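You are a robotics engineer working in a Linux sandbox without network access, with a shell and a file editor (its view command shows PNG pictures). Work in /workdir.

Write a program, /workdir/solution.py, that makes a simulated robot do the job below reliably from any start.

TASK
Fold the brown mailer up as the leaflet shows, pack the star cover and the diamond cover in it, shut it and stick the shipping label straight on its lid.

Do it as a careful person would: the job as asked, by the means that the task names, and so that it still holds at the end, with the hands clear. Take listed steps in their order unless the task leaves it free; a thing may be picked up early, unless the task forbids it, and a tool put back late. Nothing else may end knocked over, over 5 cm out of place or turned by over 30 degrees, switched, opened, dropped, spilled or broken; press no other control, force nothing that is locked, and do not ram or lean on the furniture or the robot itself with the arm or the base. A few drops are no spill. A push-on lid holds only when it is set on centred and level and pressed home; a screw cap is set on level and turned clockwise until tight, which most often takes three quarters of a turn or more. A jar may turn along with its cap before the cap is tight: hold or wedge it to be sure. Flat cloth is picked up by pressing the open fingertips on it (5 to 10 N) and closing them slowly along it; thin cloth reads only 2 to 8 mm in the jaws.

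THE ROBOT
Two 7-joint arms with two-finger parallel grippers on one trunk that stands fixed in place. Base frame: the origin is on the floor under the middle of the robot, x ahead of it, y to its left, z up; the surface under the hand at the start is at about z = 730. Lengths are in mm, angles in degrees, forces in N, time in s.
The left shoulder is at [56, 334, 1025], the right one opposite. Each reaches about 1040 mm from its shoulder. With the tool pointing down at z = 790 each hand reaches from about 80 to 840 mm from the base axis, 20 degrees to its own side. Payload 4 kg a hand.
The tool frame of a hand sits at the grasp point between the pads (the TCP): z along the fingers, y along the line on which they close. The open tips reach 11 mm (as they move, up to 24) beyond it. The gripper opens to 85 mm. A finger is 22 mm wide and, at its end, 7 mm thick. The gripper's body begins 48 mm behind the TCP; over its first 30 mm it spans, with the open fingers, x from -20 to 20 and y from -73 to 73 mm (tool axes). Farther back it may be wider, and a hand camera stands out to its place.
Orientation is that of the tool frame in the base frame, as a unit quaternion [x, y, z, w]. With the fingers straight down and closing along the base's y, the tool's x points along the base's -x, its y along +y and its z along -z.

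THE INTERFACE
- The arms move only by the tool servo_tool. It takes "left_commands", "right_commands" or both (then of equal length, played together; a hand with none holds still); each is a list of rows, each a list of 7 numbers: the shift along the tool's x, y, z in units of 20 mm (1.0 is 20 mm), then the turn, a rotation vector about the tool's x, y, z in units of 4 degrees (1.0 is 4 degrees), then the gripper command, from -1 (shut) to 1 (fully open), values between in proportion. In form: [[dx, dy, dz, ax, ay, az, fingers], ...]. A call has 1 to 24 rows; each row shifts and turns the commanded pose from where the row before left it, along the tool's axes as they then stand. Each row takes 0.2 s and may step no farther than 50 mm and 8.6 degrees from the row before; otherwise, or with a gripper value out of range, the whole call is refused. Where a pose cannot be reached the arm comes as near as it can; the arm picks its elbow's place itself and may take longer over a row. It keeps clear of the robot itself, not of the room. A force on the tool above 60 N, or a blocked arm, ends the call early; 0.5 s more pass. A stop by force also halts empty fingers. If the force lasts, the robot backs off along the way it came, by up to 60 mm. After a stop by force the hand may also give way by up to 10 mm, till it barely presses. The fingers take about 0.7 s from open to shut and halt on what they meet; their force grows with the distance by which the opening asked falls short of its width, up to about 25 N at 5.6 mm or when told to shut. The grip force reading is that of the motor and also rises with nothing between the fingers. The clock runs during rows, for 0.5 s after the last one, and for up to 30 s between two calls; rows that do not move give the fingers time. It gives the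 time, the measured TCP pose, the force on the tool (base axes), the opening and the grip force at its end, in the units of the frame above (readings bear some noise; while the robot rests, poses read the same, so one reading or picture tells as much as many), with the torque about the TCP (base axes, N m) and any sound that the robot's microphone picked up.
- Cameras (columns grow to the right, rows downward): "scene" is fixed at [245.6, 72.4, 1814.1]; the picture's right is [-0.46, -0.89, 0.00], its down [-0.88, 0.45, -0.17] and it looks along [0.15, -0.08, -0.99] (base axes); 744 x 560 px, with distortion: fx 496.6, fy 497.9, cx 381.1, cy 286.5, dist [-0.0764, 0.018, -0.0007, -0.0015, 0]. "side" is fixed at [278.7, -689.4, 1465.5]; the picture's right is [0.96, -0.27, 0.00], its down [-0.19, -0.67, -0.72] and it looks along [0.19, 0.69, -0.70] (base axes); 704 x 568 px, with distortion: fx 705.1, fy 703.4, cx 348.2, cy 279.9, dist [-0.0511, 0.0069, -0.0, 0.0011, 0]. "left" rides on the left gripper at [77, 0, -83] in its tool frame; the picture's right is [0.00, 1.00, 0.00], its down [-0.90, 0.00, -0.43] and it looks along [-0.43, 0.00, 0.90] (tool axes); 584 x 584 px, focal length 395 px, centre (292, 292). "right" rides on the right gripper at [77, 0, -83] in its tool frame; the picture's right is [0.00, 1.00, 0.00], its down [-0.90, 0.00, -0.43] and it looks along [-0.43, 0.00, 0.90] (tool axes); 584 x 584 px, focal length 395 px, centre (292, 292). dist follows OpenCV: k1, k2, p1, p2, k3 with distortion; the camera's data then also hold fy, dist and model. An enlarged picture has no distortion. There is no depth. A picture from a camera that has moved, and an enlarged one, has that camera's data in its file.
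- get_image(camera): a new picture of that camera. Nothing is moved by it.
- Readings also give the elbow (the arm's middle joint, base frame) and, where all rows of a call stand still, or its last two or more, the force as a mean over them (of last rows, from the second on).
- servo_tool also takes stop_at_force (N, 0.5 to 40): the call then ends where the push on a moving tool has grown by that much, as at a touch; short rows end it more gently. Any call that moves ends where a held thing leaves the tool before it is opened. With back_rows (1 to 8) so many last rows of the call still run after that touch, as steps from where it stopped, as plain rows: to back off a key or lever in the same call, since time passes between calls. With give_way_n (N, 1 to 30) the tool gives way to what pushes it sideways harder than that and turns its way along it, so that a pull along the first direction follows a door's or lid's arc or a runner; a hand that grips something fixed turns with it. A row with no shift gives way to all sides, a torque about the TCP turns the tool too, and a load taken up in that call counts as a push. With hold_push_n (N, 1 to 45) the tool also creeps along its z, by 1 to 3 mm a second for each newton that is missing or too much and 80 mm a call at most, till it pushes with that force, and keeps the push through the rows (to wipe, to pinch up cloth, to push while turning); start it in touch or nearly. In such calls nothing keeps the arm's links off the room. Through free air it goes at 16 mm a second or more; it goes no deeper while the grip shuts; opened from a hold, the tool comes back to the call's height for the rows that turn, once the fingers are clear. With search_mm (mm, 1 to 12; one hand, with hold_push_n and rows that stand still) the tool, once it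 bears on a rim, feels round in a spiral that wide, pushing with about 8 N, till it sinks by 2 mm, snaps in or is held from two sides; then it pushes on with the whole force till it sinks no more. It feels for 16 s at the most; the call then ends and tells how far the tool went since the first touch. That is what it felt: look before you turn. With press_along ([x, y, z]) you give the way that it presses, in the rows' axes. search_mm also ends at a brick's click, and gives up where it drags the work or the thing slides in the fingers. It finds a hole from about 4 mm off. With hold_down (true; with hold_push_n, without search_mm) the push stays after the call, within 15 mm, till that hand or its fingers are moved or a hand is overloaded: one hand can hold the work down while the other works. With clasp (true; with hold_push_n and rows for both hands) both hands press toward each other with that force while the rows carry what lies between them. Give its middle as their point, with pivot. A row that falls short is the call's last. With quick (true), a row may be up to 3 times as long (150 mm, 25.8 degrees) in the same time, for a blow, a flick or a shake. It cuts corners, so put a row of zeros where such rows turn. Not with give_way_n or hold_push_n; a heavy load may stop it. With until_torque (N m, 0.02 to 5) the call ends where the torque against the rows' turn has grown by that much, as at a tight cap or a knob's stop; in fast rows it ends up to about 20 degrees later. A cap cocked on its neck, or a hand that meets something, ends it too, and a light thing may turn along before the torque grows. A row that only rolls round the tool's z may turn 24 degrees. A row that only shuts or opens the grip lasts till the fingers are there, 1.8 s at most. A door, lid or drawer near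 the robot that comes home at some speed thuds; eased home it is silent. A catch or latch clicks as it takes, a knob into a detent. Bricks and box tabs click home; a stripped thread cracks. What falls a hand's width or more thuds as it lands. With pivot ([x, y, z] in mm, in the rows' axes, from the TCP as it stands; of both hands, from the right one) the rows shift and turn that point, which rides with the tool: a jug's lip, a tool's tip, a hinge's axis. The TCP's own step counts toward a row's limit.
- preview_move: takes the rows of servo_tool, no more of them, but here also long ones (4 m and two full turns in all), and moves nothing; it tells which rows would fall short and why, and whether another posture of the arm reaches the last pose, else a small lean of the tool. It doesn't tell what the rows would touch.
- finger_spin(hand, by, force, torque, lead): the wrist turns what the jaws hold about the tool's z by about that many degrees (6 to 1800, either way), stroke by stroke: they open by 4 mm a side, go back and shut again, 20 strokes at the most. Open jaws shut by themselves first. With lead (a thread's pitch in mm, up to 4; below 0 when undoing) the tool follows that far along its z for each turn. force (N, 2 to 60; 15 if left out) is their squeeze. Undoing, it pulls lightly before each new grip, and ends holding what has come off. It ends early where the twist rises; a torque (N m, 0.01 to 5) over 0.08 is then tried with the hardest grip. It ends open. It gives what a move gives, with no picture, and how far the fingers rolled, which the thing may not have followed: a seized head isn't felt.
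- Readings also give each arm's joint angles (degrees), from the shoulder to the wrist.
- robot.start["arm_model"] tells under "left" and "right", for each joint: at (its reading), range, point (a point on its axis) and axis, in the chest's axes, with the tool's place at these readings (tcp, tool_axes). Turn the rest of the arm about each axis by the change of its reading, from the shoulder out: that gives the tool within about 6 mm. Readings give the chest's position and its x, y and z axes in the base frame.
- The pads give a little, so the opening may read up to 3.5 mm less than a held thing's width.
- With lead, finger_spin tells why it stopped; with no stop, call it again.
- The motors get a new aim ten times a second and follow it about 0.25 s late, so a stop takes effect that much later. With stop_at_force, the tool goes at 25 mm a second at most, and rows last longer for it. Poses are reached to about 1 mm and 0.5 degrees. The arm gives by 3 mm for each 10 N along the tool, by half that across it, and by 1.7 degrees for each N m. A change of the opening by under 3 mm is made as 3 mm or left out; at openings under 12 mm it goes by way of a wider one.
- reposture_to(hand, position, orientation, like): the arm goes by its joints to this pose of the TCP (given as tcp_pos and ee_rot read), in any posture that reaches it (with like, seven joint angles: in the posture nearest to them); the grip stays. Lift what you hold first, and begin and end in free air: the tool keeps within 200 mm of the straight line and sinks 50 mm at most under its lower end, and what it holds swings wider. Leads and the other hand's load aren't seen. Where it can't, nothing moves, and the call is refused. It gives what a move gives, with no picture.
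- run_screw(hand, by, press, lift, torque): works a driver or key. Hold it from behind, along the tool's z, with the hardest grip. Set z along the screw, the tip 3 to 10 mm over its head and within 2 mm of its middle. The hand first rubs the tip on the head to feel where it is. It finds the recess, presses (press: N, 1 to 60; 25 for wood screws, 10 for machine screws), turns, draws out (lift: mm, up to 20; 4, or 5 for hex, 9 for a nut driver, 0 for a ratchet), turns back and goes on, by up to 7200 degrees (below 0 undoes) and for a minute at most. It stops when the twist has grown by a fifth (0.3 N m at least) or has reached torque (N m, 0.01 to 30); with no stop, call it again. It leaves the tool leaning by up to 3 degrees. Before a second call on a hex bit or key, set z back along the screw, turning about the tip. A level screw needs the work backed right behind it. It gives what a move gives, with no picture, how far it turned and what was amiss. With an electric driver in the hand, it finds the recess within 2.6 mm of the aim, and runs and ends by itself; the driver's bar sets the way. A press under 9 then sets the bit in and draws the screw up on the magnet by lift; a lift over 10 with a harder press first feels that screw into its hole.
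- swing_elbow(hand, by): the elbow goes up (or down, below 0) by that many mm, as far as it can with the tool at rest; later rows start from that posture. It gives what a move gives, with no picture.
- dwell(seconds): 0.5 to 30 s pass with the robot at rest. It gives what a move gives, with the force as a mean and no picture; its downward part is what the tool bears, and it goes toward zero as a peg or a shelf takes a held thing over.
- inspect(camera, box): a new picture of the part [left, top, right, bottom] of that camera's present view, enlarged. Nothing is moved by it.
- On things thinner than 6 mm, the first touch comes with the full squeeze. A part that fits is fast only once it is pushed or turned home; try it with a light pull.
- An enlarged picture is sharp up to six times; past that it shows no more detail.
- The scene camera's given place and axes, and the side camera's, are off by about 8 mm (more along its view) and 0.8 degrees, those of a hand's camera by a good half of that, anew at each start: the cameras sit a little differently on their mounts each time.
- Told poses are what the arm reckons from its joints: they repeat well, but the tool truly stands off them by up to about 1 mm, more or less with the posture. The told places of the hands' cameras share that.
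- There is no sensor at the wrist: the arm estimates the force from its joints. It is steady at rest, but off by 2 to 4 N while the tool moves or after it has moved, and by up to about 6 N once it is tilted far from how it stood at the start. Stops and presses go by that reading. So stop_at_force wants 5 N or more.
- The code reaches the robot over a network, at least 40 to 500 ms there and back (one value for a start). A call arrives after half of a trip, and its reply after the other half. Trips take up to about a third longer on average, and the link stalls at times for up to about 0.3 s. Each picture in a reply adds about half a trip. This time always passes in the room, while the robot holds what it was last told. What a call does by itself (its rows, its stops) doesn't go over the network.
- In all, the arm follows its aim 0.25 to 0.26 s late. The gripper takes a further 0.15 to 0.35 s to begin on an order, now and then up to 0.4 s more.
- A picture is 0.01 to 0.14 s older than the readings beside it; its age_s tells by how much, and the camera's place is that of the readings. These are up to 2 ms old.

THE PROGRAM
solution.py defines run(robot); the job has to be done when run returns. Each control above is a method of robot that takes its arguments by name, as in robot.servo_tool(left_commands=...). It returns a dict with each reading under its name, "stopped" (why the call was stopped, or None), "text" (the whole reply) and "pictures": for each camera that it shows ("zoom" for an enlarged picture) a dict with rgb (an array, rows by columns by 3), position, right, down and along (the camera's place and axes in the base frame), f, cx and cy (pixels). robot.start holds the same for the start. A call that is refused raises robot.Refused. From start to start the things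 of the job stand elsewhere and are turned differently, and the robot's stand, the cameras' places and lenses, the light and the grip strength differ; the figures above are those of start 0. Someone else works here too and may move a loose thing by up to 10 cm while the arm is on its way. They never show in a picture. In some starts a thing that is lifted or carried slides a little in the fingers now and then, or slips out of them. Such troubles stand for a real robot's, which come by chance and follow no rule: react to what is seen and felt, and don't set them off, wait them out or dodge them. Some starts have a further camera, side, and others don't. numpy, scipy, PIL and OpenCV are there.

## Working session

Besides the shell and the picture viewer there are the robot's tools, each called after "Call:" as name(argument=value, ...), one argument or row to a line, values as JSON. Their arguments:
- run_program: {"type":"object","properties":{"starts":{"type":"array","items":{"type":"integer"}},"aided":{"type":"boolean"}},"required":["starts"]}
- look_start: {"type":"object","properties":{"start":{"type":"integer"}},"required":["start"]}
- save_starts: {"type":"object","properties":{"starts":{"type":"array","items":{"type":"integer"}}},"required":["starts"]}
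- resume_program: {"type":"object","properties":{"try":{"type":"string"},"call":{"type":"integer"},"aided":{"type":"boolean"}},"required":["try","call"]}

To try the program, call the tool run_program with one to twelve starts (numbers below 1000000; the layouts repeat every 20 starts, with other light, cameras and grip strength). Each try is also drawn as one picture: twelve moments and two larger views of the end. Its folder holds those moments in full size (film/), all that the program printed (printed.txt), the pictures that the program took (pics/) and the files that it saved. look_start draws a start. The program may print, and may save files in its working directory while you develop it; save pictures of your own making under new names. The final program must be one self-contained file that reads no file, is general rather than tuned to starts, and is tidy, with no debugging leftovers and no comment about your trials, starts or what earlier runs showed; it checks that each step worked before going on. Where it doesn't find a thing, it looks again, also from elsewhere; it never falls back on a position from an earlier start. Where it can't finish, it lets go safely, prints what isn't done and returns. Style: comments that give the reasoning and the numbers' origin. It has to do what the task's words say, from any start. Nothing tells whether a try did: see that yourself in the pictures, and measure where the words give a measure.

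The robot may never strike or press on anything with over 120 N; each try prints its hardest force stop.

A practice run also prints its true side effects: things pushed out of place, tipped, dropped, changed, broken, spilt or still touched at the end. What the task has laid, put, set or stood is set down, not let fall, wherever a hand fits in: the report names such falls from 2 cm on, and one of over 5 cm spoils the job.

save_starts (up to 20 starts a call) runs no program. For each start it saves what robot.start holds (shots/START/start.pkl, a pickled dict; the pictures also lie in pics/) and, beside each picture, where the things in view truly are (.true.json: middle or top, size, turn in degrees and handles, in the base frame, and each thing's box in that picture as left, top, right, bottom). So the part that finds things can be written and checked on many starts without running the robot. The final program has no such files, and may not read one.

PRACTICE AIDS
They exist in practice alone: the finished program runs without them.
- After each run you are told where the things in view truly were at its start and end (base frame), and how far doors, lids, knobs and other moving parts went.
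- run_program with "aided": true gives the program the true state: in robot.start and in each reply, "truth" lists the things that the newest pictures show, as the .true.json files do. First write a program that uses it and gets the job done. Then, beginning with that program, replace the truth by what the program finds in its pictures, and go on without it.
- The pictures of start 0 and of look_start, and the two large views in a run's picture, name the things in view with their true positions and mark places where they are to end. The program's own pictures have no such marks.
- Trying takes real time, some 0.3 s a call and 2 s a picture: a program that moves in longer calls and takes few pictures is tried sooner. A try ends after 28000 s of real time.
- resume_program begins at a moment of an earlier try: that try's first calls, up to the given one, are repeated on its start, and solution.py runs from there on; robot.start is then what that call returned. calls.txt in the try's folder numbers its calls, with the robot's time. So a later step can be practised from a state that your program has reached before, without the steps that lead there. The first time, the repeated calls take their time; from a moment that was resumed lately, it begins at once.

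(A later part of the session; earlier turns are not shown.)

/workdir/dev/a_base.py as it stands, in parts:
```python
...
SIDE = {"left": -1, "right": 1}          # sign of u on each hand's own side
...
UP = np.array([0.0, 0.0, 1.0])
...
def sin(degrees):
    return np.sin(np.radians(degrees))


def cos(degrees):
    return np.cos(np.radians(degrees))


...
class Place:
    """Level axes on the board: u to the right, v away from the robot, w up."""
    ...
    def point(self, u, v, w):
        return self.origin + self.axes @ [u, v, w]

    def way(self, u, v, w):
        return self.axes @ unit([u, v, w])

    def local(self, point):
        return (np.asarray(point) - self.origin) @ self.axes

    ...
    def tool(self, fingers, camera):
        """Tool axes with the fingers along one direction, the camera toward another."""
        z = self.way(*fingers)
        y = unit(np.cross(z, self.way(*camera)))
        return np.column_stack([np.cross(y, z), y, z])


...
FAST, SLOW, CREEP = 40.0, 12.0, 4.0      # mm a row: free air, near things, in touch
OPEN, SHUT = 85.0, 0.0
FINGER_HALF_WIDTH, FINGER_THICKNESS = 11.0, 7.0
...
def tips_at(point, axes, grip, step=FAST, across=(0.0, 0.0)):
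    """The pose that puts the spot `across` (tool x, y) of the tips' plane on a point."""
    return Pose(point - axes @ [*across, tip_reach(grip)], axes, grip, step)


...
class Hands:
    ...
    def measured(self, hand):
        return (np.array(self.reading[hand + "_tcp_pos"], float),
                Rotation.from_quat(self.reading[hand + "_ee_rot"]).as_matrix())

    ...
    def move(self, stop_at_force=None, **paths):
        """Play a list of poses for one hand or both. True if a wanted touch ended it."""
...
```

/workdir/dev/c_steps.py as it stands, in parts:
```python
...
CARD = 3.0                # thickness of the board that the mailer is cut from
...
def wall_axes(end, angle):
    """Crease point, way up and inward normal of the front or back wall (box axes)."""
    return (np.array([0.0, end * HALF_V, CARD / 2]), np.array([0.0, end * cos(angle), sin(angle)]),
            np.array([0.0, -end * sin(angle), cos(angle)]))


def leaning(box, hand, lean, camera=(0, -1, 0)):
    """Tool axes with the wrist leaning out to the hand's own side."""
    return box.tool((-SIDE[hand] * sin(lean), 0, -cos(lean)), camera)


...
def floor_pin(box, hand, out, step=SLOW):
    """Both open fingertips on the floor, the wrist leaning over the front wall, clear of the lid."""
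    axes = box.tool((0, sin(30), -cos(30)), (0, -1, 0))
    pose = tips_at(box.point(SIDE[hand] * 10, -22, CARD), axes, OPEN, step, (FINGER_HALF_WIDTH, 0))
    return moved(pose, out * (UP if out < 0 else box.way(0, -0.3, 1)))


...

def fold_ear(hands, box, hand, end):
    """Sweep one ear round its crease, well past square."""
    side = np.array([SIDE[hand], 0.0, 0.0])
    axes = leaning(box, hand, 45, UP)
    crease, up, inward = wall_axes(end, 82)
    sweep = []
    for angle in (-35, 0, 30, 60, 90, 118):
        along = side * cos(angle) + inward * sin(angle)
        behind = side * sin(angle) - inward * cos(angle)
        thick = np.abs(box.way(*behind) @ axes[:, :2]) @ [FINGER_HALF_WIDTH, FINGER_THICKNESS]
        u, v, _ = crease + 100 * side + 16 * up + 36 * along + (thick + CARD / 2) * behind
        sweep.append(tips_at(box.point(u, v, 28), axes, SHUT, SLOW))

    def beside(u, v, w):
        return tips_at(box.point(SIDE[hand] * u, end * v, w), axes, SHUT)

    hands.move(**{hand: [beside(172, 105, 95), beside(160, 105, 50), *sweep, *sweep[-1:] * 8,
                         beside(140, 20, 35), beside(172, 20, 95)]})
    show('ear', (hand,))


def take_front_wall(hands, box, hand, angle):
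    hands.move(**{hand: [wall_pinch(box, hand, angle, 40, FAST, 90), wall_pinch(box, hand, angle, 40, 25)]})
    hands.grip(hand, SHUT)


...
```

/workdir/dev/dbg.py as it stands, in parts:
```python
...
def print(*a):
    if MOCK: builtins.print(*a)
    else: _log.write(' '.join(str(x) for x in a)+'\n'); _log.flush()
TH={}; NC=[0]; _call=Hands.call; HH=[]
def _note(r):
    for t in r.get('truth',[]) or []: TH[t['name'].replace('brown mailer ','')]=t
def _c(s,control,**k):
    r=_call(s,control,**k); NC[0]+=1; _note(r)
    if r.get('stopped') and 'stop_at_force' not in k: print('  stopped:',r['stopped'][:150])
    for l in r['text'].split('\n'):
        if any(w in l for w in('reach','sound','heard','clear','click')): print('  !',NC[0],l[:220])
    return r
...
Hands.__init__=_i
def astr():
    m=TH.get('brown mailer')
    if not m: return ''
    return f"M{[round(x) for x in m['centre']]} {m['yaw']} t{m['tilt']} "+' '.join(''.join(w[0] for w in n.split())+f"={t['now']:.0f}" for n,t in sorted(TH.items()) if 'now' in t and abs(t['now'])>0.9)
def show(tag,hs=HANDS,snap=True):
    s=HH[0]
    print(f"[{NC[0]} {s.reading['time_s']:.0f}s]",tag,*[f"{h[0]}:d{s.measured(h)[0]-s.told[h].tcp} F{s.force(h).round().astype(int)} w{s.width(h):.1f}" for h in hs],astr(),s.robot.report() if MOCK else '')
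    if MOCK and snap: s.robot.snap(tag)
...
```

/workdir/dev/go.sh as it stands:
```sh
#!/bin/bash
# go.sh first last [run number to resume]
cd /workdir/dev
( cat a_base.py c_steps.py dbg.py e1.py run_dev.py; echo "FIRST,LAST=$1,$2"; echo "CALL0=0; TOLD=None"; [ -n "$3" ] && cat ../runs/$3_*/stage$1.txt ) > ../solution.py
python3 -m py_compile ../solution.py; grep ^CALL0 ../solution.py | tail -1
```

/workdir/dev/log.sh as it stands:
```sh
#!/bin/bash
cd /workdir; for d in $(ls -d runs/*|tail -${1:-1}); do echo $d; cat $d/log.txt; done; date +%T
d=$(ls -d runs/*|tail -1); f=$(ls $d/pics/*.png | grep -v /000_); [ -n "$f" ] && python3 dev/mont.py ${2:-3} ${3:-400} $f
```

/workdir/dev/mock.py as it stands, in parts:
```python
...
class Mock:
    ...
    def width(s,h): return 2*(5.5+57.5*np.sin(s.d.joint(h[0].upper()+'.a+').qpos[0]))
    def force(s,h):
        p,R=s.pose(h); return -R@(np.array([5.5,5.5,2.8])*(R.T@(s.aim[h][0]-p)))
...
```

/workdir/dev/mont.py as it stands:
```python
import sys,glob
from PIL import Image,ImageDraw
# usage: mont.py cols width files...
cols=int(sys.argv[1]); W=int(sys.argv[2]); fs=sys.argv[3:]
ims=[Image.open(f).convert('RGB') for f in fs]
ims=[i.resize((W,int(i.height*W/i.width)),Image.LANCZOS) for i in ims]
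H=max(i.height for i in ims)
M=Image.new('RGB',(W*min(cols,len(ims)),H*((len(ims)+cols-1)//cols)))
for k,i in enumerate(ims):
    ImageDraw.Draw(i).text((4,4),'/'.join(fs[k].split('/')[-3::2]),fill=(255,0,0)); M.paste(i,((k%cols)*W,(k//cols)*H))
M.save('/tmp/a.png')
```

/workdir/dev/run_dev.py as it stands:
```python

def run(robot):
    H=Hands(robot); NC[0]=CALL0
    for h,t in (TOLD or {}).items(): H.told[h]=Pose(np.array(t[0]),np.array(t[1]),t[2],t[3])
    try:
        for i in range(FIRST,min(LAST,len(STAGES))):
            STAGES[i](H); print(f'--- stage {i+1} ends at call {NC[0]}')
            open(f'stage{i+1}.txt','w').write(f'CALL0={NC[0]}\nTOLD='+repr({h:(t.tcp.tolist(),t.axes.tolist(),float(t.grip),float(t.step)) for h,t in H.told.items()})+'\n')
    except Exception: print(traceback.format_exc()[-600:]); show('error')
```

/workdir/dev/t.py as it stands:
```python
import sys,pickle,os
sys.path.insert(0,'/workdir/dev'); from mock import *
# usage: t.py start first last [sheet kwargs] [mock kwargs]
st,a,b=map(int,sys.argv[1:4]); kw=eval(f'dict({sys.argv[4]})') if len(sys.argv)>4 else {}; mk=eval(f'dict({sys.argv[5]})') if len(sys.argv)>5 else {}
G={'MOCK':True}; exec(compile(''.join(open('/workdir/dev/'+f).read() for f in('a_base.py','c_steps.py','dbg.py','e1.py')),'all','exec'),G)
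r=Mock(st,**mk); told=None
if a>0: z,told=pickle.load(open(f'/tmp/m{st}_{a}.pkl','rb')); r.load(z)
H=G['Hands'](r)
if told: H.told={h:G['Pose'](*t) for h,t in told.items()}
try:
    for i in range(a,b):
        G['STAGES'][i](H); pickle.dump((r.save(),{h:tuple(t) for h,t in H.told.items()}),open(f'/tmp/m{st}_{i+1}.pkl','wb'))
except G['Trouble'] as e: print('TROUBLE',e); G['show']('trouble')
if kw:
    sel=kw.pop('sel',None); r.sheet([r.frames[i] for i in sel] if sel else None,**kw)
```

```bash
/workdir/dev/log.sh | cut -c1-230 | grep -v "^  *[~F]"
```

```text
runs/020_start3
[11 37s] lifted l:d[-0.2 -0.2 -0.2] F[-3 -1  0] w0.0 r:d[ 0.2  1.  -0.2] F[1 2 0] w2.7 M[485, -5, 806] -90.0 t15 fw=57 lfe=-1 rfe=-1 
[12 38s] under l:d[ 0.9  0.2 -0.3] F[-3  0  0] w0.0 r:d[ 0.1  1.2 -0.4] F[0 2 0] w2.7 M[485, -5, 810] -90.0 t12 fw=61 lfe=-1 llw=2 rfe=-1 
[13 41s] first push l:d[ 3.1  2.3 -1.8] F[ 4  2 -5] w0.0 r:d[-0.9  0.5  4.1] F[-6 -2  8] w2.7 M[484, -17, 756] -90.0 t15 bw=49 fw=142 lbe=14 lfe=-9 l=-2 rfe=-9 
[14 44s] prop l:d[ 0.6  0.3 -0.5] F[-2  0 -2] w0.0 r:d[ 0.5  0.2 -0. ] F[1 2 2] w3.1 M[486, -17, 749] -90.0 t9 bw=22 fw=90 lbe=16 lfe=-1 low=1 l=-1 rfe=-1 
[16 50s] pinned l:d[-0.5  0.4 -2.1] F[-4  0 -5] w0.0 r:d[ 0.2  0.2 11.4] F[-5 -4 29] w85.7 M[485, -19, 740] -91.0 t0 bw=38 fw=79 lbe=9 lfe=-1 llw=3 
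[17 53s] second push l:d[11.4  3.7 15.1] F[10  7 24] w0.0 r:d[ 0.2  1.1 11.2] F[-5 -3 27] w86.0 M[485, -19, 740] -90.0 t0 bw=142 fw=79 lbe=-13 lfe=-1 llw=1 lwt=1 l=-36 
[19 68s] back up l:d[ 1.1 -0.7 -0.7] F[-3  0 -2] w0.0 r:d[ 0.3  1.  11.2] F[-4 -2 28] w86.0 M[485, -19, 740] -90.0 t0 bw=83 fw=79 lbe=-14 lfe=-1 llw=1 lwt=1 l=-45 
--- stage 2 ends at call 19
[22 78s] ear l:d[ 0.3  0.6 -1.2] F[-1 -1 -3] w0.0 M[485, -19, 740] -90.0 t0 bw=83 fw=79 lbe=63 lfe=-1 llw=1 lwt=1 l=-22 rbe=-14 
[24 86s] ear l:d[ 0.6  0.8 -0.9] F[-3 -1  0] w0.0 M[485, -19, 740] -90.0 t0 bw=83 fw=77 lbe=63 lfe=60 llw=1 lwt=1 l=-22 rbe=-14 
[26 93s] swapped l:d[-0.4  0.6  9.3] F[-8  3 23] w85.7 r:d[0.2 0.6 1.2] F[-3  3  0] w0.0 M[485, -19, 740] -90.0 t0 bw=83 fw=77 lbe=63 lfe=60 llw=1 lwt=1 l=-22 rbe=-14 riw=1 rwt=1 
[28 101s] ear r:d[ 1.   1.3 -0.5] F[-2  3  0] w0.0 M[485, -19, 740] -90.0 t0 bw=83 fw=77 lbe=63 lfe=60 llw=1 lwt=1 l=-22 rbe=64 riw=1 rwt=1 
[30 109s] ear r:d[1.4 1.  0.3] F[-2  2 -1] w0.0 M[485, -19, 740] -90.0 t0 bw=83 fw=77 lbe=63 lfe=60 llw=1 lwt=1 l=-22 rbe=64 rfe=61 riw=1 rwt=1 
--- stage 3 ends at call 30
[31 110s] free M[485, -19, 740] -90.0 t0 bw=83 fw=77 lbe=63 lfe=60 llw=1 lwt=1 l=-22 rbe=64 rfe=61 riw=1 rwt=1 
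[33 116s] taken l:d[ 1.1  0.6 -1.8] F[-1 -1  1] w2.7 r:d[ 1.4  1.1 -0.4] F[-1  3  0] w0.0 M[486, -19, 741] -90.0 t0 bw=83 fw=78 lbe=63 lfe=60 llw=1 lwt=1 l=-22 rbe=64 rfe=61 riw=1 rwt=1 
[35 120s] under l:d[ 1.1  0.8 -1.3] F[-3  1  2] w3.1 r:d[1.2 0.2 0.1] F[-1  3  0] w0.0 M[486, -11, 775] -90.0 t19 bw=81 fw=84 lbe=62 lfe=61 llw=1 low=17 lwt=2 l=-22 rbe=64 rfe=61 riw=1 rwt=1 
[36 122s] ramp l:d[1.2 1.1 0.5] F[-4  0  4] w2.7 r:d[ 1.2  0.4 -0.1] F[-1  1 -1] w0.0 M[486, -18, 741] -90.0 t0 bw=81 fw=74 lbe=62 lfe=60 llw=1 low=5 lwt=1 l=-22 rbe=69 rfe=71 riw=6 row=45 rwt=7 
[37 126s] turned l:d[1.2 1.1 0.5] F[-4  1  5] w2.7 r:d[ 0.7  0.3 -0.6] F[-1  2  2] w37.7 M[486, -18, 741] -90.0 t0 bw=81 fw=74 lbe=62 lfe=60 llw=1 low=5 lwt=1 l=-22 rbe=82 rfe=83 riw=5 row=71 rwt=6 
[38 127s] roll 105 95 l:d[1.2 1.  0.4] F[-4  1  4] w2.7 r:d[ 0.7  0.3 -0.6] F[-2  0  1] w37.7 M[486, -18, 741] -90.0 t0 bw=81 fw=74 lbe=62 lfe=60 llw=1 low=5 lwt=1 l=-22 rbe=89 rfe=89 riw=5 row=88 rwt=6 
[39 128s] roll 84 90 l:d[1.3 1.3 0.4] F[-5  3  7] w2.7 r:d[ 1.3 -0.2 -0.4] F[-1 -2  2] w38.1 M[486, -17, 740] -90.0 t0 bw=81 fw=74 lbe=62 lfe=60 llw=1 low=5 lwt=1 l=-22 rbe=104 rfe=108 riw=12 row=95 rwt=16 
[40 129s] front up l:d[0.4 1.6 0.5] F[-5  3  5] w2.7 r:d[ 1.  -0.4 -0.4] F[-1 -2  2] w38.1 M[485, -17, 740] -90.0 t0 bw=81 fw=88 lbe=62 lfe=60 llw=1 low=5 lwt=1 l=-22 rbe=93 rfe=90 riw=12 row=90 rwt=26 
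--- stage 4 ends at call 40
[41 130s] roll 70 76 r:d[ 1.2 -0.1  0.4] F[-2 -1  3] w42.8 M[486, -17, 740] -90.0 t0 bw=81 fw=88 lbe=62 lfe=60 llw=1 low=5 lwt=1 l=-22 rbe=100 rfe=90 riw=15 row=90 rwt=58 
[42 132s] roll 64 60 r:d[1.3 0.8 1.5] F[1 0 6] w44.5 M[486, -17, 740] -90.0 t0 bw=70 fw=88 lbe=62 lfe=60 llw=1 low=5 lwt=1 l=-22 rbe=98 rfe=90 riw=50 row=90 rwt=52 
[43 133s] g42 w50 r:d[1.4 0.3 2.3] F[ 0 -3  8] w44.5 M[486, -17, 740] -90.0 t0 bw=70 fw=88 lbe=62 lfe=60 llw=1 low=5 lwt=1 l=-22 rbe=95 rfe=90 riw=73 row=90 rwt=44 
[44 135s] g32 w44 r:d[1.5 1.6 7.7] F[ 0 -3 15] w34.7 M[486, -17, 740] -90.0 t0 bw=70 fw=88 lbe=62 lfe=60 llw=1 low=5 lwt=1 l=-22 rbe=93 rfe=90 riw=95 row=90 rwt=34 
[45 136s] g22 w38 r:d[ 1.2  3.  14.6] F[-2 -3 29] w26.5 M[486, -17, 740] -90.0 t0 bw=70 fw=88 lbe=62 lfe=60 llw=1 low=5 lwt=1 l=-22 rbe=92 rfe=90 riw=104 row=90 rwt=29 
  stopped: stopped in row 5 (right hand): the force on the tool passed its limit at 65 N (the readings are from after the stop); the commanded pose is now the me
0,50),110); H.call('get_image',camera='right')
    hands.move(**{hand: [hands.told[hand]._replace(grip=grip), straddle(box, hand, grip, w, 6)]})
    raise Trouble(stopped or "a hand could not reach its pose")
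<run_path>.Trouble: stopped in row 5 (right hand): the force on the tool passed its limit at 65 N (the readings are from after the stop); the commanded pose is now the measured one

[46 138s] error l:d[1.3 2.5 0.4] F[-4  1  2] w2.7 r:d[0. 0. 0.] F[ 0 -3 10] w22.8 M[487, -16, 740] -90.0 t0 bw=70 fw=88 lbe=62 lfe=60 llw=1 low=5 lwt=1 l=-22 rbe=92 rfe=90 riw=104 row=90 rwt=28 
15:48:43ls: cannot access 'runs/020_start3/pics/*.png': No such file or directory
```

```bash
cd /workdir/dev; python3 - <<'E'
s=open('c_steps.py').read()
a=s.index('def fold_ear'); b=s.index('def take_front_wall')
s=s[:a]+'''def fold_ear(hands, box, hand, end):
    """Sweep one ear round its crease, well past square."""
    side = np.array([SIDE[hand], 0.0, 0.0])
    crease, up, inward = wall_axes(end, 80)

    def behind_ear(angle):
        aim = np.interp(angle, (90, 160), (0, 25))
        axes = box.tool((-SIDE[hand] * cos(aim), end * sin(aim), -1), UP)
        along = side * cos(angle) + inward * sin(angle)
        behind = side * sin(angle) - inward * cos(angle)
        thick = np.abs(box.way(*behind) @ axes[:, :2]) @ [FINGER_HALF_WIDTH, FINGER_THICKNESS]
        u, v, _ = crease + 100 * side + 18 * up + 36 * along + (thick + CARD / 2) * behind
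        return tips_at(box.point(u, v, 24), axes, SHUT, SLOW)

    def beside(u, v, w):
        return tips_at(box.point(SIDE[hand] * u, end * v, w), leaning(box, hand, 45, UP), SHUT)

    sweep = [behind_ear(angle) for angle in (-45, 0, 30, 60, 90, 115, 140, *[162] * 10, 135, 100)]
    hands.move(**{hand: [beside(172, 110, 95), beside(160, 110, 50), *sweep[:-3]]})
    show('deep', (hand,))
    hands.move(**{hand: [*sweep[-3:], beside(140, 20, 35), beside(172, 20, 95)]})
    show('ear', (hand,))


'''+s[b:]
s=s.replace('box.point(SIDE[hand] * 10, -22, CARD)','box.point(SIDE[hand] * 24, -20, CARD)').replace('box.tool((0, sin(30), -cos(30)), (0, -1, 0))','box.tool((0, sin(28), -cos(28)), (0, -1, 0))')
open('c_steps.py','w').write(s)
s=open('dbg.py').read()
s=s.replace('''    for t in r.get('truth',[]) or []: TH[t['name'].replace('brown mailer ','')]=t''','''    for t in r.get('truth',[]) or []: TH[t['name'].replace('brown mailer ','')]=dict(t,nc=NC[0])''')
a=s.index('def astr'); b=s.index('def show')
s=s[:a]+'''LASTA={}
def astr():
    m=TH.get('brown mailer')
    if not m: return ''
    A={''.join(w[0] for w in n.split()):round(t['now']) for n,t in sorted(TH.items()) if 'now' in t and t['nc']==NC[0]}
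    M=Place(m['centre'],m['yaw'])
    for k,e,sg in (('bw','back',1),('fw','front',-1)):
        if k not in A and not m['tilt']:
            for sd in('left','right'):
                t=TH.get(f'{sd} {e} ear')
                if t and t['nc']==NC[0] and 'centre' in t:
                    p=M.local(t['centre']); A[k+'~']=round(np.degrees(np.arctan2(p[2],sg*p[1]-57.4)-np.arctan2(25*sin(t['now']),30.5)))
    A['M']=f"{[round(x) for x in m['centre']]}{m['yaw']:.0f}t{m['tilt']}".replace(' ','')+('?' if m['nc']!=NC[0] else '')
    out=[f'{k}={v}' for k,v in A.items() if (v!=LASTA.get(k) if k=='M' else abs(v-LASTA.get(k,0))>1)]
    LASTA.update({k:v for k,v in A.items() if f'{k}={v}' in out})
    return ' '.join(out)
def I(a): return ','.join(str(int(round(x))) for x in a)
'''+s[b:]
s=s.replace('''f"{h[0]}:d{s.measured(h)[0]-s.told[h].tcp} F{s.force(h).round().astype(int)} w{s.width(h):.1f}"''','''f"{h[0]}:d{I(s.measured(h)[0]-s.told[h].tcp)} F{I(s.force(h))} w{s.width(h):.1f}"''')
s=s.replace("print('  stopped:',r['stopped'][:150])","print('  stopped:',r['stopped'][11:90])")
open('dbg.py','w').write(s)
s=open('run_dev.py').read()
s=s.replace("    except Exception:","    except Trouble as e: print('TROUBLE',str(e)[:100]); show('error')\n    except Exception:")
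open('run_dev.py','w').write(s)
E
sed -i 's#ls $d/pics/\*.png#ls $d/pics/*.png 2>/dev/null#' log.sh
python3 t.py 3 1 5 "az=-40,el=55,half=170,at=(0,0,50),size=400,sel=[7,9,14]" 2>&1 | tail -n +9| cut -c1-220; ./go.sh 1 5 019
```

```text
[9 47s] second push l:d6,3,11 F20,2,33 w0.0 r:d-4,0,12 F-6,-1,35 w85.4 bw=150 lbe=-25 l=-54 rbe=-25 M=[476,-16,740]-90t0 
      touch Lfin+/bw:39 Lfol+/bw:7 Lfol+/lbe:1 Lfol+/lid:1 Llin+/llw:3 Rblo/lid:4
[11 60s] back up l:d0,0,0 F0,0,0 w0.0 r:d-3,0,12 F-2,0,36 w85.4 bw=88 lbe=0 l=0 rbe=0 
      touch Lfin+/bw:38 Lfin+/lid:2 Lfol+/bw:1 Lfol+/lid:1 Rblo/lid:5
[14 69s] deep l:d-1,1,1 F-3,2,1 w0.0 bw=75 lbe=156 
      touch Lfin+/lbe:6 Lfin-/lbe:5 Lfol+/lbe:3
[15 71s] ear l:d0,0,0 F0,0,0 w0.0 bw=88 lbe=88 
      touch Lfin-/lbe:4
[17 79s] deep l:d1,1,1 F2,2,2 w0.0 fw=69 lbe=96 lfe=152 M=[475,-16,740]-90t0 
      touch Lcou-/lbe:1 Lfin+/lfe:4 Lfin-/lfe:2 Lfol-/lfe:1
      WARN {'HANDS CLOSE': (0, 'L.follower-', 'R.follower+')}
[18 81s] ear l:d0,0,0 F0,0,0 w0.0 fw=80 lbe=83 lfe=85 
      touch Lcou-/lbe:2 Lfin+/lfe:4 Lfol-/lbe:12
      WARN {'HANDS CLOSE': (19, 'L.follower-', 'R.coupler+')}
[20 88s] swapped l:d-2,0,10 F0,0,30 w85.4 r:d0,0,0 F0,0,0 w0.0  
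[22 95s] deep r:d-1,-1,1 F-3,-2,1 w0.0 bw=75 rbe=156 
      touch Rfin+/rbe:5 Rfin-/rbe:3 Rfol-/rbe:1
[23 98s] ear r:d0,0,0 F0,0,0 w0.0 bw=88 rbe=88 
      touch Rfin+/rbe:4
[25 106s] deep r:d1,-1,1 F2,-2,2 w0.0 fw=69 rbe=96 rfe=152 
      touch Rcou+/rbe:1 Rfin+/rfe:2 Rfin-/rfe:4 Rfol+/rfe:1
      WARN {'HANDS CLOSE': (0, 'L.coupler-', 'R.follower+')}
[26 108s] ear r:d0,0,0 F0,0,0 w0.0 fw=80 rbe=83 rfe=85 
      touch Rcou+/rbe:2 Rfin-/rfe:4 Rfol+/rbe:12
[27 110s] free  
[29 114s] taken l:d0,0,0 F0,0,0 w2.5 r:d0,0,0 F0,0,0 w0.0 fw=78 
[31 117s] under l:d0,0,0 F0,0,0 w2.5 r:d0,0,0 F0,0,0 w0.0 fw=84 liw=2 low=12 lwt=3 M=[475,-7,774]-90t16 
[32 118s] ramp l:d0,0,0 F0,2,1 w2.4 r:d0,0,0 F0,-1,0 w0.0 fw=77 liw=0 low=-1 lwt=0 riw=9 row=43 rwt=11 M=[474,-14,744]-89t3 
      touch Rcou+/right inner wall tab:1 Rcou-/right inner wall tab:1 Rfin-/riw:1 Rfol+/riw:0 Rfol-/riw:1 Rlin+/riw:1 Rlin-/riw:1
[33 122s] turned l:d0,0,0 F0,2,0 w2.5 r:d0,0,0 F0,-2,0 w37.9 rbe=87 row=66 M=[473,-16,747]-90t4 
      touch Rfin+/riw:2 Rfin-/riw:1 Rfol+/riw:3
[34 123s] roll 105 95 l:d0,0,0 F0,2,-1 w2.4 r:d0,-1,0 F0,-2,0 w37.9 rbe=89 rfe=88 riw=12 row=84 rwt=15 M=[473,-16,745]-90t2 
      touch Rfin+/riw:2
[35 124s] roll 84 90 l:d0,0,0 F0,2,-1 w2.5 r:d0,-1,0 F0,-2,1 w38.0 fw=74 riw=18 row=89 rwt=27 M=[473,-15,741]-90t0 
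      touch Rfin+/riw:2
[36 125s] front up l:d0,0,0 F-1,2,-1 w2.5 r:d0,-1,0 F0,-2,1 w38.0 fw=87 M=[474,-14,741]-90t1 
      touch Rfin+/riw:2
[37 126s] roll 70 76 r:d0,-1,1 F0,-1,3 w42.1 rfe=90 riw=34 rwt=45 M=[475,-14,741]-90t0 
      touch Rfin+/riw:2 Rpad+/riw:3
[38 127s] roll 64 60 r:d0,0,1 F0,-1,3 w42.1 riw=45 rwt=59 
      touch Rpad+/riw:4
[39 128s] g42 w50 r:d0,0,1 F0,-1,4 w42.3 riw=52 rwt=65 
      touch Rpad+/riw:3 Rpad-/row:2
[40 129s] g32 w44 r:d0,0,2 F0,0,5 w32.3 riw=60 rwt=74 
      touch Rpad+/riw:5 Rpad-/row:16
[41 130s] g22 w38 r:d0,0,3 F0,0,7 w22.8 riw=72 rwt=81 
      touch Rpad+/riw:6 Rpad-/row:15
[42 132s] g22 w18 r:d0,0,2 F0,0,5 w22.6 riw=79 rwt=86 
      touch Rpad+/riw:9 Rpad-/row:11
[43 133s] g0.0 w18 r:d0,0,1 F0,0,3 w8.8 riw=94 
[44 133s] squeezed l:d0,0,0 F0,0,-1 w2.5 r:d0,0,1 F0,0,2 w8.8  
CALL0=8
```

View /tmp/a.png

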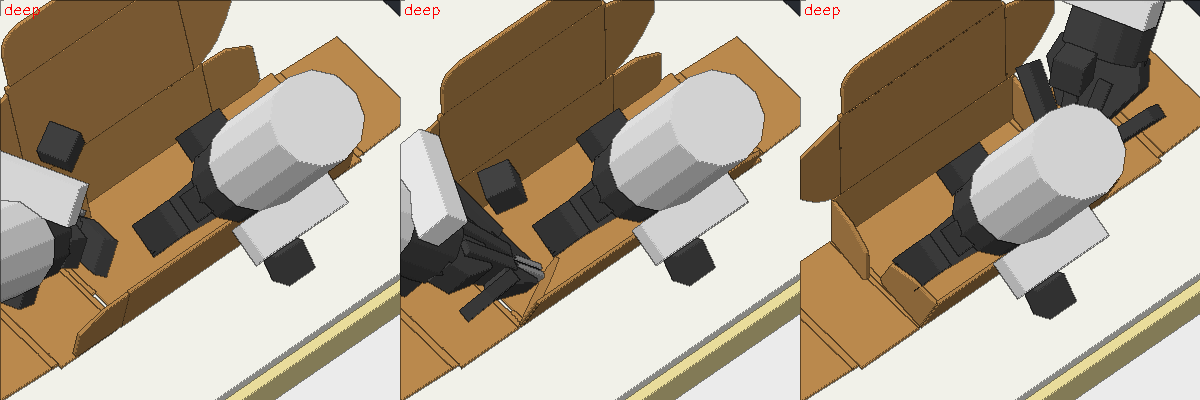

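```bash
cd /workdir/dev; python3 - <<'E'
s=open('c_steps.py').read()
s=s.replace("*[162] * 10, 135, 100)]","*[164] * 10, 135)]").replace("*sweep[:-3]]","*sweep[:-1]]").replace("[*sweep[-3:], beside(140, 20, 35), beside(172, 20, 95)]","[sweep[-1], beside(95, 22, 75)._replace(step=20), beside(172, 20, 95)]")
open('c_steps.py','w').write(s)
E
python3 t.py 3 2 3 2>&1 | head -12| cut -c1-220; ./go.sh 1 5 019
```

```text
[3 69s] deep l:d-1,1,1 F-3,2,1 w0.0 bw=75 fw=80 lbe=158 M=[476,-16,740]-90t0 
      touch Lfin+/lbe:6 Lfin-/lbe:4 Lfol+/lbe:3
[4 71s] ear l:d0,0,0 F0,0,0 w0.0 bw=88 lbe=89 
      touch Lcou-/llw:1 Lfin-/lbe:5
[6 79s] deep l:d1,1,1 F3,2,2 w0.0 fw=68 lbe=96 lfe=154 M=[475,-16,740]-90t0 
      touch Lcou-/lbe:1 Lfin+/lfe:4 Lfin-/lfe:2 Lfol-/lfe:1
      WARN {'HANDS CLOSE': (0, 'L.follower-', 'R.coupler+')}
[7 81s] ear l:d0,0,0 F0,0,0 w0.0 fw=80 lbe=89 lfe=86 
      touch Lcou-/lbe:2 Lfin+/lfe:4 Lfol-/lbe:10
      WARN {'HANDS CLOSE': (0, 'L.follower-', 'R.follower+')}
[9 88s] swapped l:d-2,0,10 F0,0,30 w85.4 r:d0,0,0 F0,0,0 w0.0  
[11 95s] deep r:d-1,-1,1 F-3,-2,1 w0.0 bw=75 rbe=158 
CALL0=8
```

Call:
resume_program(
  try="019_start3",
  call=8,
  aided=true,
)

```text
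start 3: the program ran to its end; ended at 156 s after 47 calls; force stops 0; side effects: po box front is still touched; po box right side is still touched; po box right inner is still touched; picture: runs/021_start3/film.png
truly, at the start (base frame, mm): brown mailer middle [447.0, -30.0, 740.0], turned -90.0 degrees; star cover middle [477.0, 260.0, 748.0], turned -90.0 degrees; brown mailer inside top [451.0, -30.0, 742.0], turned -90.0 degrees; diamond cover middle [477.0, 350.0, 748.0], turned -90.0 degrees; shipping label middle [471.0, -365.0, 814.0], turned -90.0 degrees; brown mailer right back ear middle [535.0, -155.0, 740.0], turned to 0.0 degrees (shut 90.0, open 0.0); brown mailer left inner wall middle [447.0, 174.0, 740.0], turned to 0.0 degrees (shut 90.0, open 0.0); brown mailer left wall top middle [447.0, 140.0, 740.0], turned to 0.0 degrees (shut 90.0, open 0.0); brown mailer right outer wall middle [447.0, -165.0, 740.0], turned to -0.0 degrees (shut 90.0, open 0.0); brown mailer left back ear middle [535.0, 95.0, 740.0], turned to 0.0 degrees (shut 90.0, open 0.0); brown mailer right lid wing middle [624.0, -145.0, 740.0], turned to 0.0 degrees (shut 90.0, open 0.0); brown mailer left outer wall middle [447.0, 105.0, 740.0], turned to -0.0 degrees (shut 90.0, open 0.0); brown mailer right wall top middle [447.0, -200.0, 740.0], turned to 0.0 degrees (shut 90.0, open 0.0); brown mailer back wall middle [536.0, -30.0, 740.0], turned to -0.0 degrees (shut 90.0, open 0.0); white work board middle [532.0, -30.0, 734.0], turned -90.0 degrees; brown mailer right inner wall middle [447.0, -234.0, 740.0], turned to 0.0 degrees (shut 90.0, open 0.0)
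truly, at the end (base frame, mm): brown mailer middle [487.0, -16.0, 740.0], turned -89.0 degrees; star cover middle [477.0, 260.0, 748.0], turned -90.0 degrees; brown mailer inside top [491.0, -16.0, 742.0], turned -89.0 degrees; diamond cover middle [477.0, 350.0, 748.0], turned -90.0 degrees; shipping label middle [472.0, -365.0, 814.0], turned -90.0 degrees; brown mailer right wall top middle [488.0, -118.0, 807.0], turned to 30.0 degrees (shut 90.0, open 0.0); brown mailer right inner wall middle [488.0, -96.0, 786.0], turned to 109.9 degrees (shut 90.0, open 0.0); brown mailer right outer wall middle [488.0, -119.0, 772.0], turned to 89.4 degrees (shut 90.0, open 0.0); brown mailer left front ear middle [453.0, 87.0, 772.0], turned to 82.7 degrees (shut 90.0, open 0.0); brown mailer right front ear middle [455.0, -116.0, 772.0], turned to 89.5 degrees (shut 90.0, open 0.0); brown mailer right back ear middle [531.0, -116.0, 777.0], turned to 89.3 degrees (shut 90.0, open 0.0); brown mailer front wall middle [428.0, -16.0, 772.0], turned to 87.8 degrees (shut 90.0, open 0.0); brown mailer left outer wall middle [486.0, 119.0, 743.0], turned to 4.6 degrees (shut 90.0, open 0.0); brown mailer left back ear middle [529.0, 86.0, 777.0], turned to 85.5 degrees (shut 90.0, open 0.0); white work board middle [533.0, -30.0, 734.0], turned -90.0 degrees; brown mailer back wall middle [555.0, -15.0, 770.0], turned to 71.3 degrees (shut 90.0, open 0.0)
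truly, parts that move: brown mailer right back ear turns from 90 (shut) to 0 (open) degrees: 0 at the start, -28.6 to 156.4 on the way, 89.3 at the end; brown mailer left inner wall turns from 90 (shut) to 0 (open) degrees: 0 at the start, 0 to 0.4 on the way, 0.4 at the end; brown mailer left wall top turns from 90 (shut) to 0 (open) degrees: 0 at the start, 0 to 1.5 on the way, 1.2 at the end; brown mailer right outer wall turns from 90 (shut) to 0 (open) degrees: -0 at the start, -0 to 96 on the way, 89.4 at the end; brown mailer left back ear turns from 90 (shut) to 0 (open) degrees: 0 at the start, -28.6 to 156.6 on the way, 85.5 at the end; brown mailer right lid wing turns from 90 (shut) to 0 (open) degrees: 0 at the start, 0 to 0.1 on the way, 0.1 at the end; brown mailer left outer wall turns from 90 (shut) to 0 (open) degrees: -0 at the start, -0 to 17.3 on the way, 4.6 at the end; brown mailer right wall top turns from 90 (shut) to 0 (open) degrees: 0 at the start, 0 to 62.2 on the way, 30 at the end
```

```bash
/workdir/dev/log.sh | cut -c1-200
```

```text
runs/021_start3
[11 37s] lifted l:d0,0,0 F-2,1,0 w0.0 r:d0,0,0 F1,2,0 w2.7 fw=57 M=[484,-5,806]-90t15 
[12 38s] under l:d1,0,0 F-4,-1,0 w0.0 r:d0,1,-1 F1,2,0 w2.7 fw=61 llw=2 M=[485,-6,810]-90t12 
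[13 41s] first push l:d3,3,-2 F3,2,-5 w0.0 r:d-1,0,4 F-4,0,8 w2.7 bw=49 fw=142 lbe=14 lfe=-9 llw=-1 l=-2 rfe=-9 M=[484,-16,756]-90t15 
[14 44s] prop l:d0,1,-1 F-2,0,-2 w0.0 r:d1,1,0 F2,1,2 w3.1 bw=22 fw=90 lbe=16 lfe=-1 low=2 rfe=-1 M=[486,-16,749]-90t8 
[16 50s] pinned l:d0,1,-2 F-3,-1,-5 w0.0 r:d-1,0,11 F-6,-3,31 w85.7 bw=38 fw=82 lbe=9 llw=2 low=0 l=0 M=[485,-19,740]-91t0 
[17 54s] second push l:d12,3,15 F12,6,22 w0.0 r:d-1,1,11 F-6,-4,27 w86.0 bw=142 lbe=-12 l=-40 
[19 68s] back up l:d0,0,0 F-3,-1,-2 w0.0 r:d-1,1,11 F-6,-3,29 w86.0 bw=82 l=-25 rbe=-13 
--- stage 2 ends at call 19
[22 78s] deep l:d0,0,-1 F-2,0,-1 w0.0 bw=71 lbe=157 
[23 81s] ear l:d1,-1,-1 F-2,0,-1 w0.0 lbe=86 
[25 90s] deep l:d2,2,-1 F-1,4,0 w0.0 fw=72 lbe=93 lfe=150 
[26 92s] ear l:d1,-1,-1 F-4,0,-1 w0.0 lbe=86 lfe=83 
[28 99s] swapped l:d-1,-2,9 F-9,2,22 w85.7 r:d0,1,2 F-1,3,0 w0.0 M=[485,-20,740]-90t0 
[30 108s] deep r:d1,1,0 F-1,1,1 w0.0 rbe=156 
[31 111s] ear r:d0,2,1 F-2,3,-1 w0.0 rbe=87 
[33 120s] deep r:d1,1,-1 F0,1,0 w0.0 rbe=94 rfe=156 M=[486,-20,740]-90t0 
[34 122s] ear r:d0,2,0 F-1,3,0 w0.0 rbe=87 rfe=85 
--- stage 3 ends at call 34
[35 125s] free  
[37 131s] taken l:d0,-1,-1 F-2,0,-2 w2.7 r:d0,1,1 F-1,2,1 w0.0 fw=78 M=[485,-19,741]-90t0 
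[39 135s] under l:d0,0,0 F-2,1,0 w2.7 r:d0,1,0 F0,1,0 w0.0 fw=84 low=17 M=[486,-11,775]-90t19 
[40 136s] ramp l:d1,0,1 F-4,1,3 w3.1 r:d0,2,0 F0,1,0 w0.0 fw=74 low=5 riw=6 row=45 rwt=7 bw~=71 M=[486,-17,741]-90t0 
[41 140s] turned l:d1,0,1 F-4,0,4 w2.7 r:d0,1,0 F-1,2,1 w37.7 riw=4 row=72 rwt=5 M=[486,-18,741]-90t0 
[42 141s] roll 105 95 l:d1,0,1 F-3,0,3 w2.7 r:d0,1,-1 F0,1,0 w38.1 rbe=89 rfe=89 row=88 M=[486,-18,740]-90t0 
[43 142s] roll 84 90 l:d1,0,1 F-3,2,5 w2.7 r:d0,0,-1 F0,0,2 w38.1 rbe=107 rfe=112 riw=10 row=96 rwt=14 M=[486,-17,740]-90t0 
[44 144s] front up l:d0,1,1 F-1,2,2 w2.7 r:d1,0,0 F-2,0,3 w38.1 fw=88 rbe=93 rfe=102 riw=12 row=91 rwt=23 M=[487,-16,740]-90t0 
--- stage 4 ends at call 44
[45 145s] roll 70 76 r:d0,0,0 F0,-1,3 w42.5 rbe=101 rfe=97 rwt=62 
[46 147s] roll 64 60 r:d0,0,2 F0,-3,7 w43.5 rbe=98 riw=51 rwt=52 
[47 148s] g42 w50 r:d0,0,2 F0,-4,7 w44.5 rbe=96 riw=73 rwt=44 
[48 150s] g32 w44 r:d1,2,6 F-1,-2,15 w35.4 rbe=93 riw=96 rwt=34 M=[487,-16,740]-89t0 
[49 152s] g22 w38 r:d1,3,13 F-4,-2,26 w24.8 rfe=103 riw=102 rwt=30 
[50 154s] g22 w18 r:d2,4,28 F-8,-5,56 w27.5 riw=106 
[51 155s] g0.0 w18 r:d2,9,28 F-8,1,54 w26.9 rbe=91 rfe=90 riw=109 
[52 156s] squeezed l:d0,1,0 F-1,4,1 w3.1 r:d2,8,27 F-8,0,55 w26.5 rbe=89 row=89 
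--- stage 5 ends at call 55
16:06:40
```

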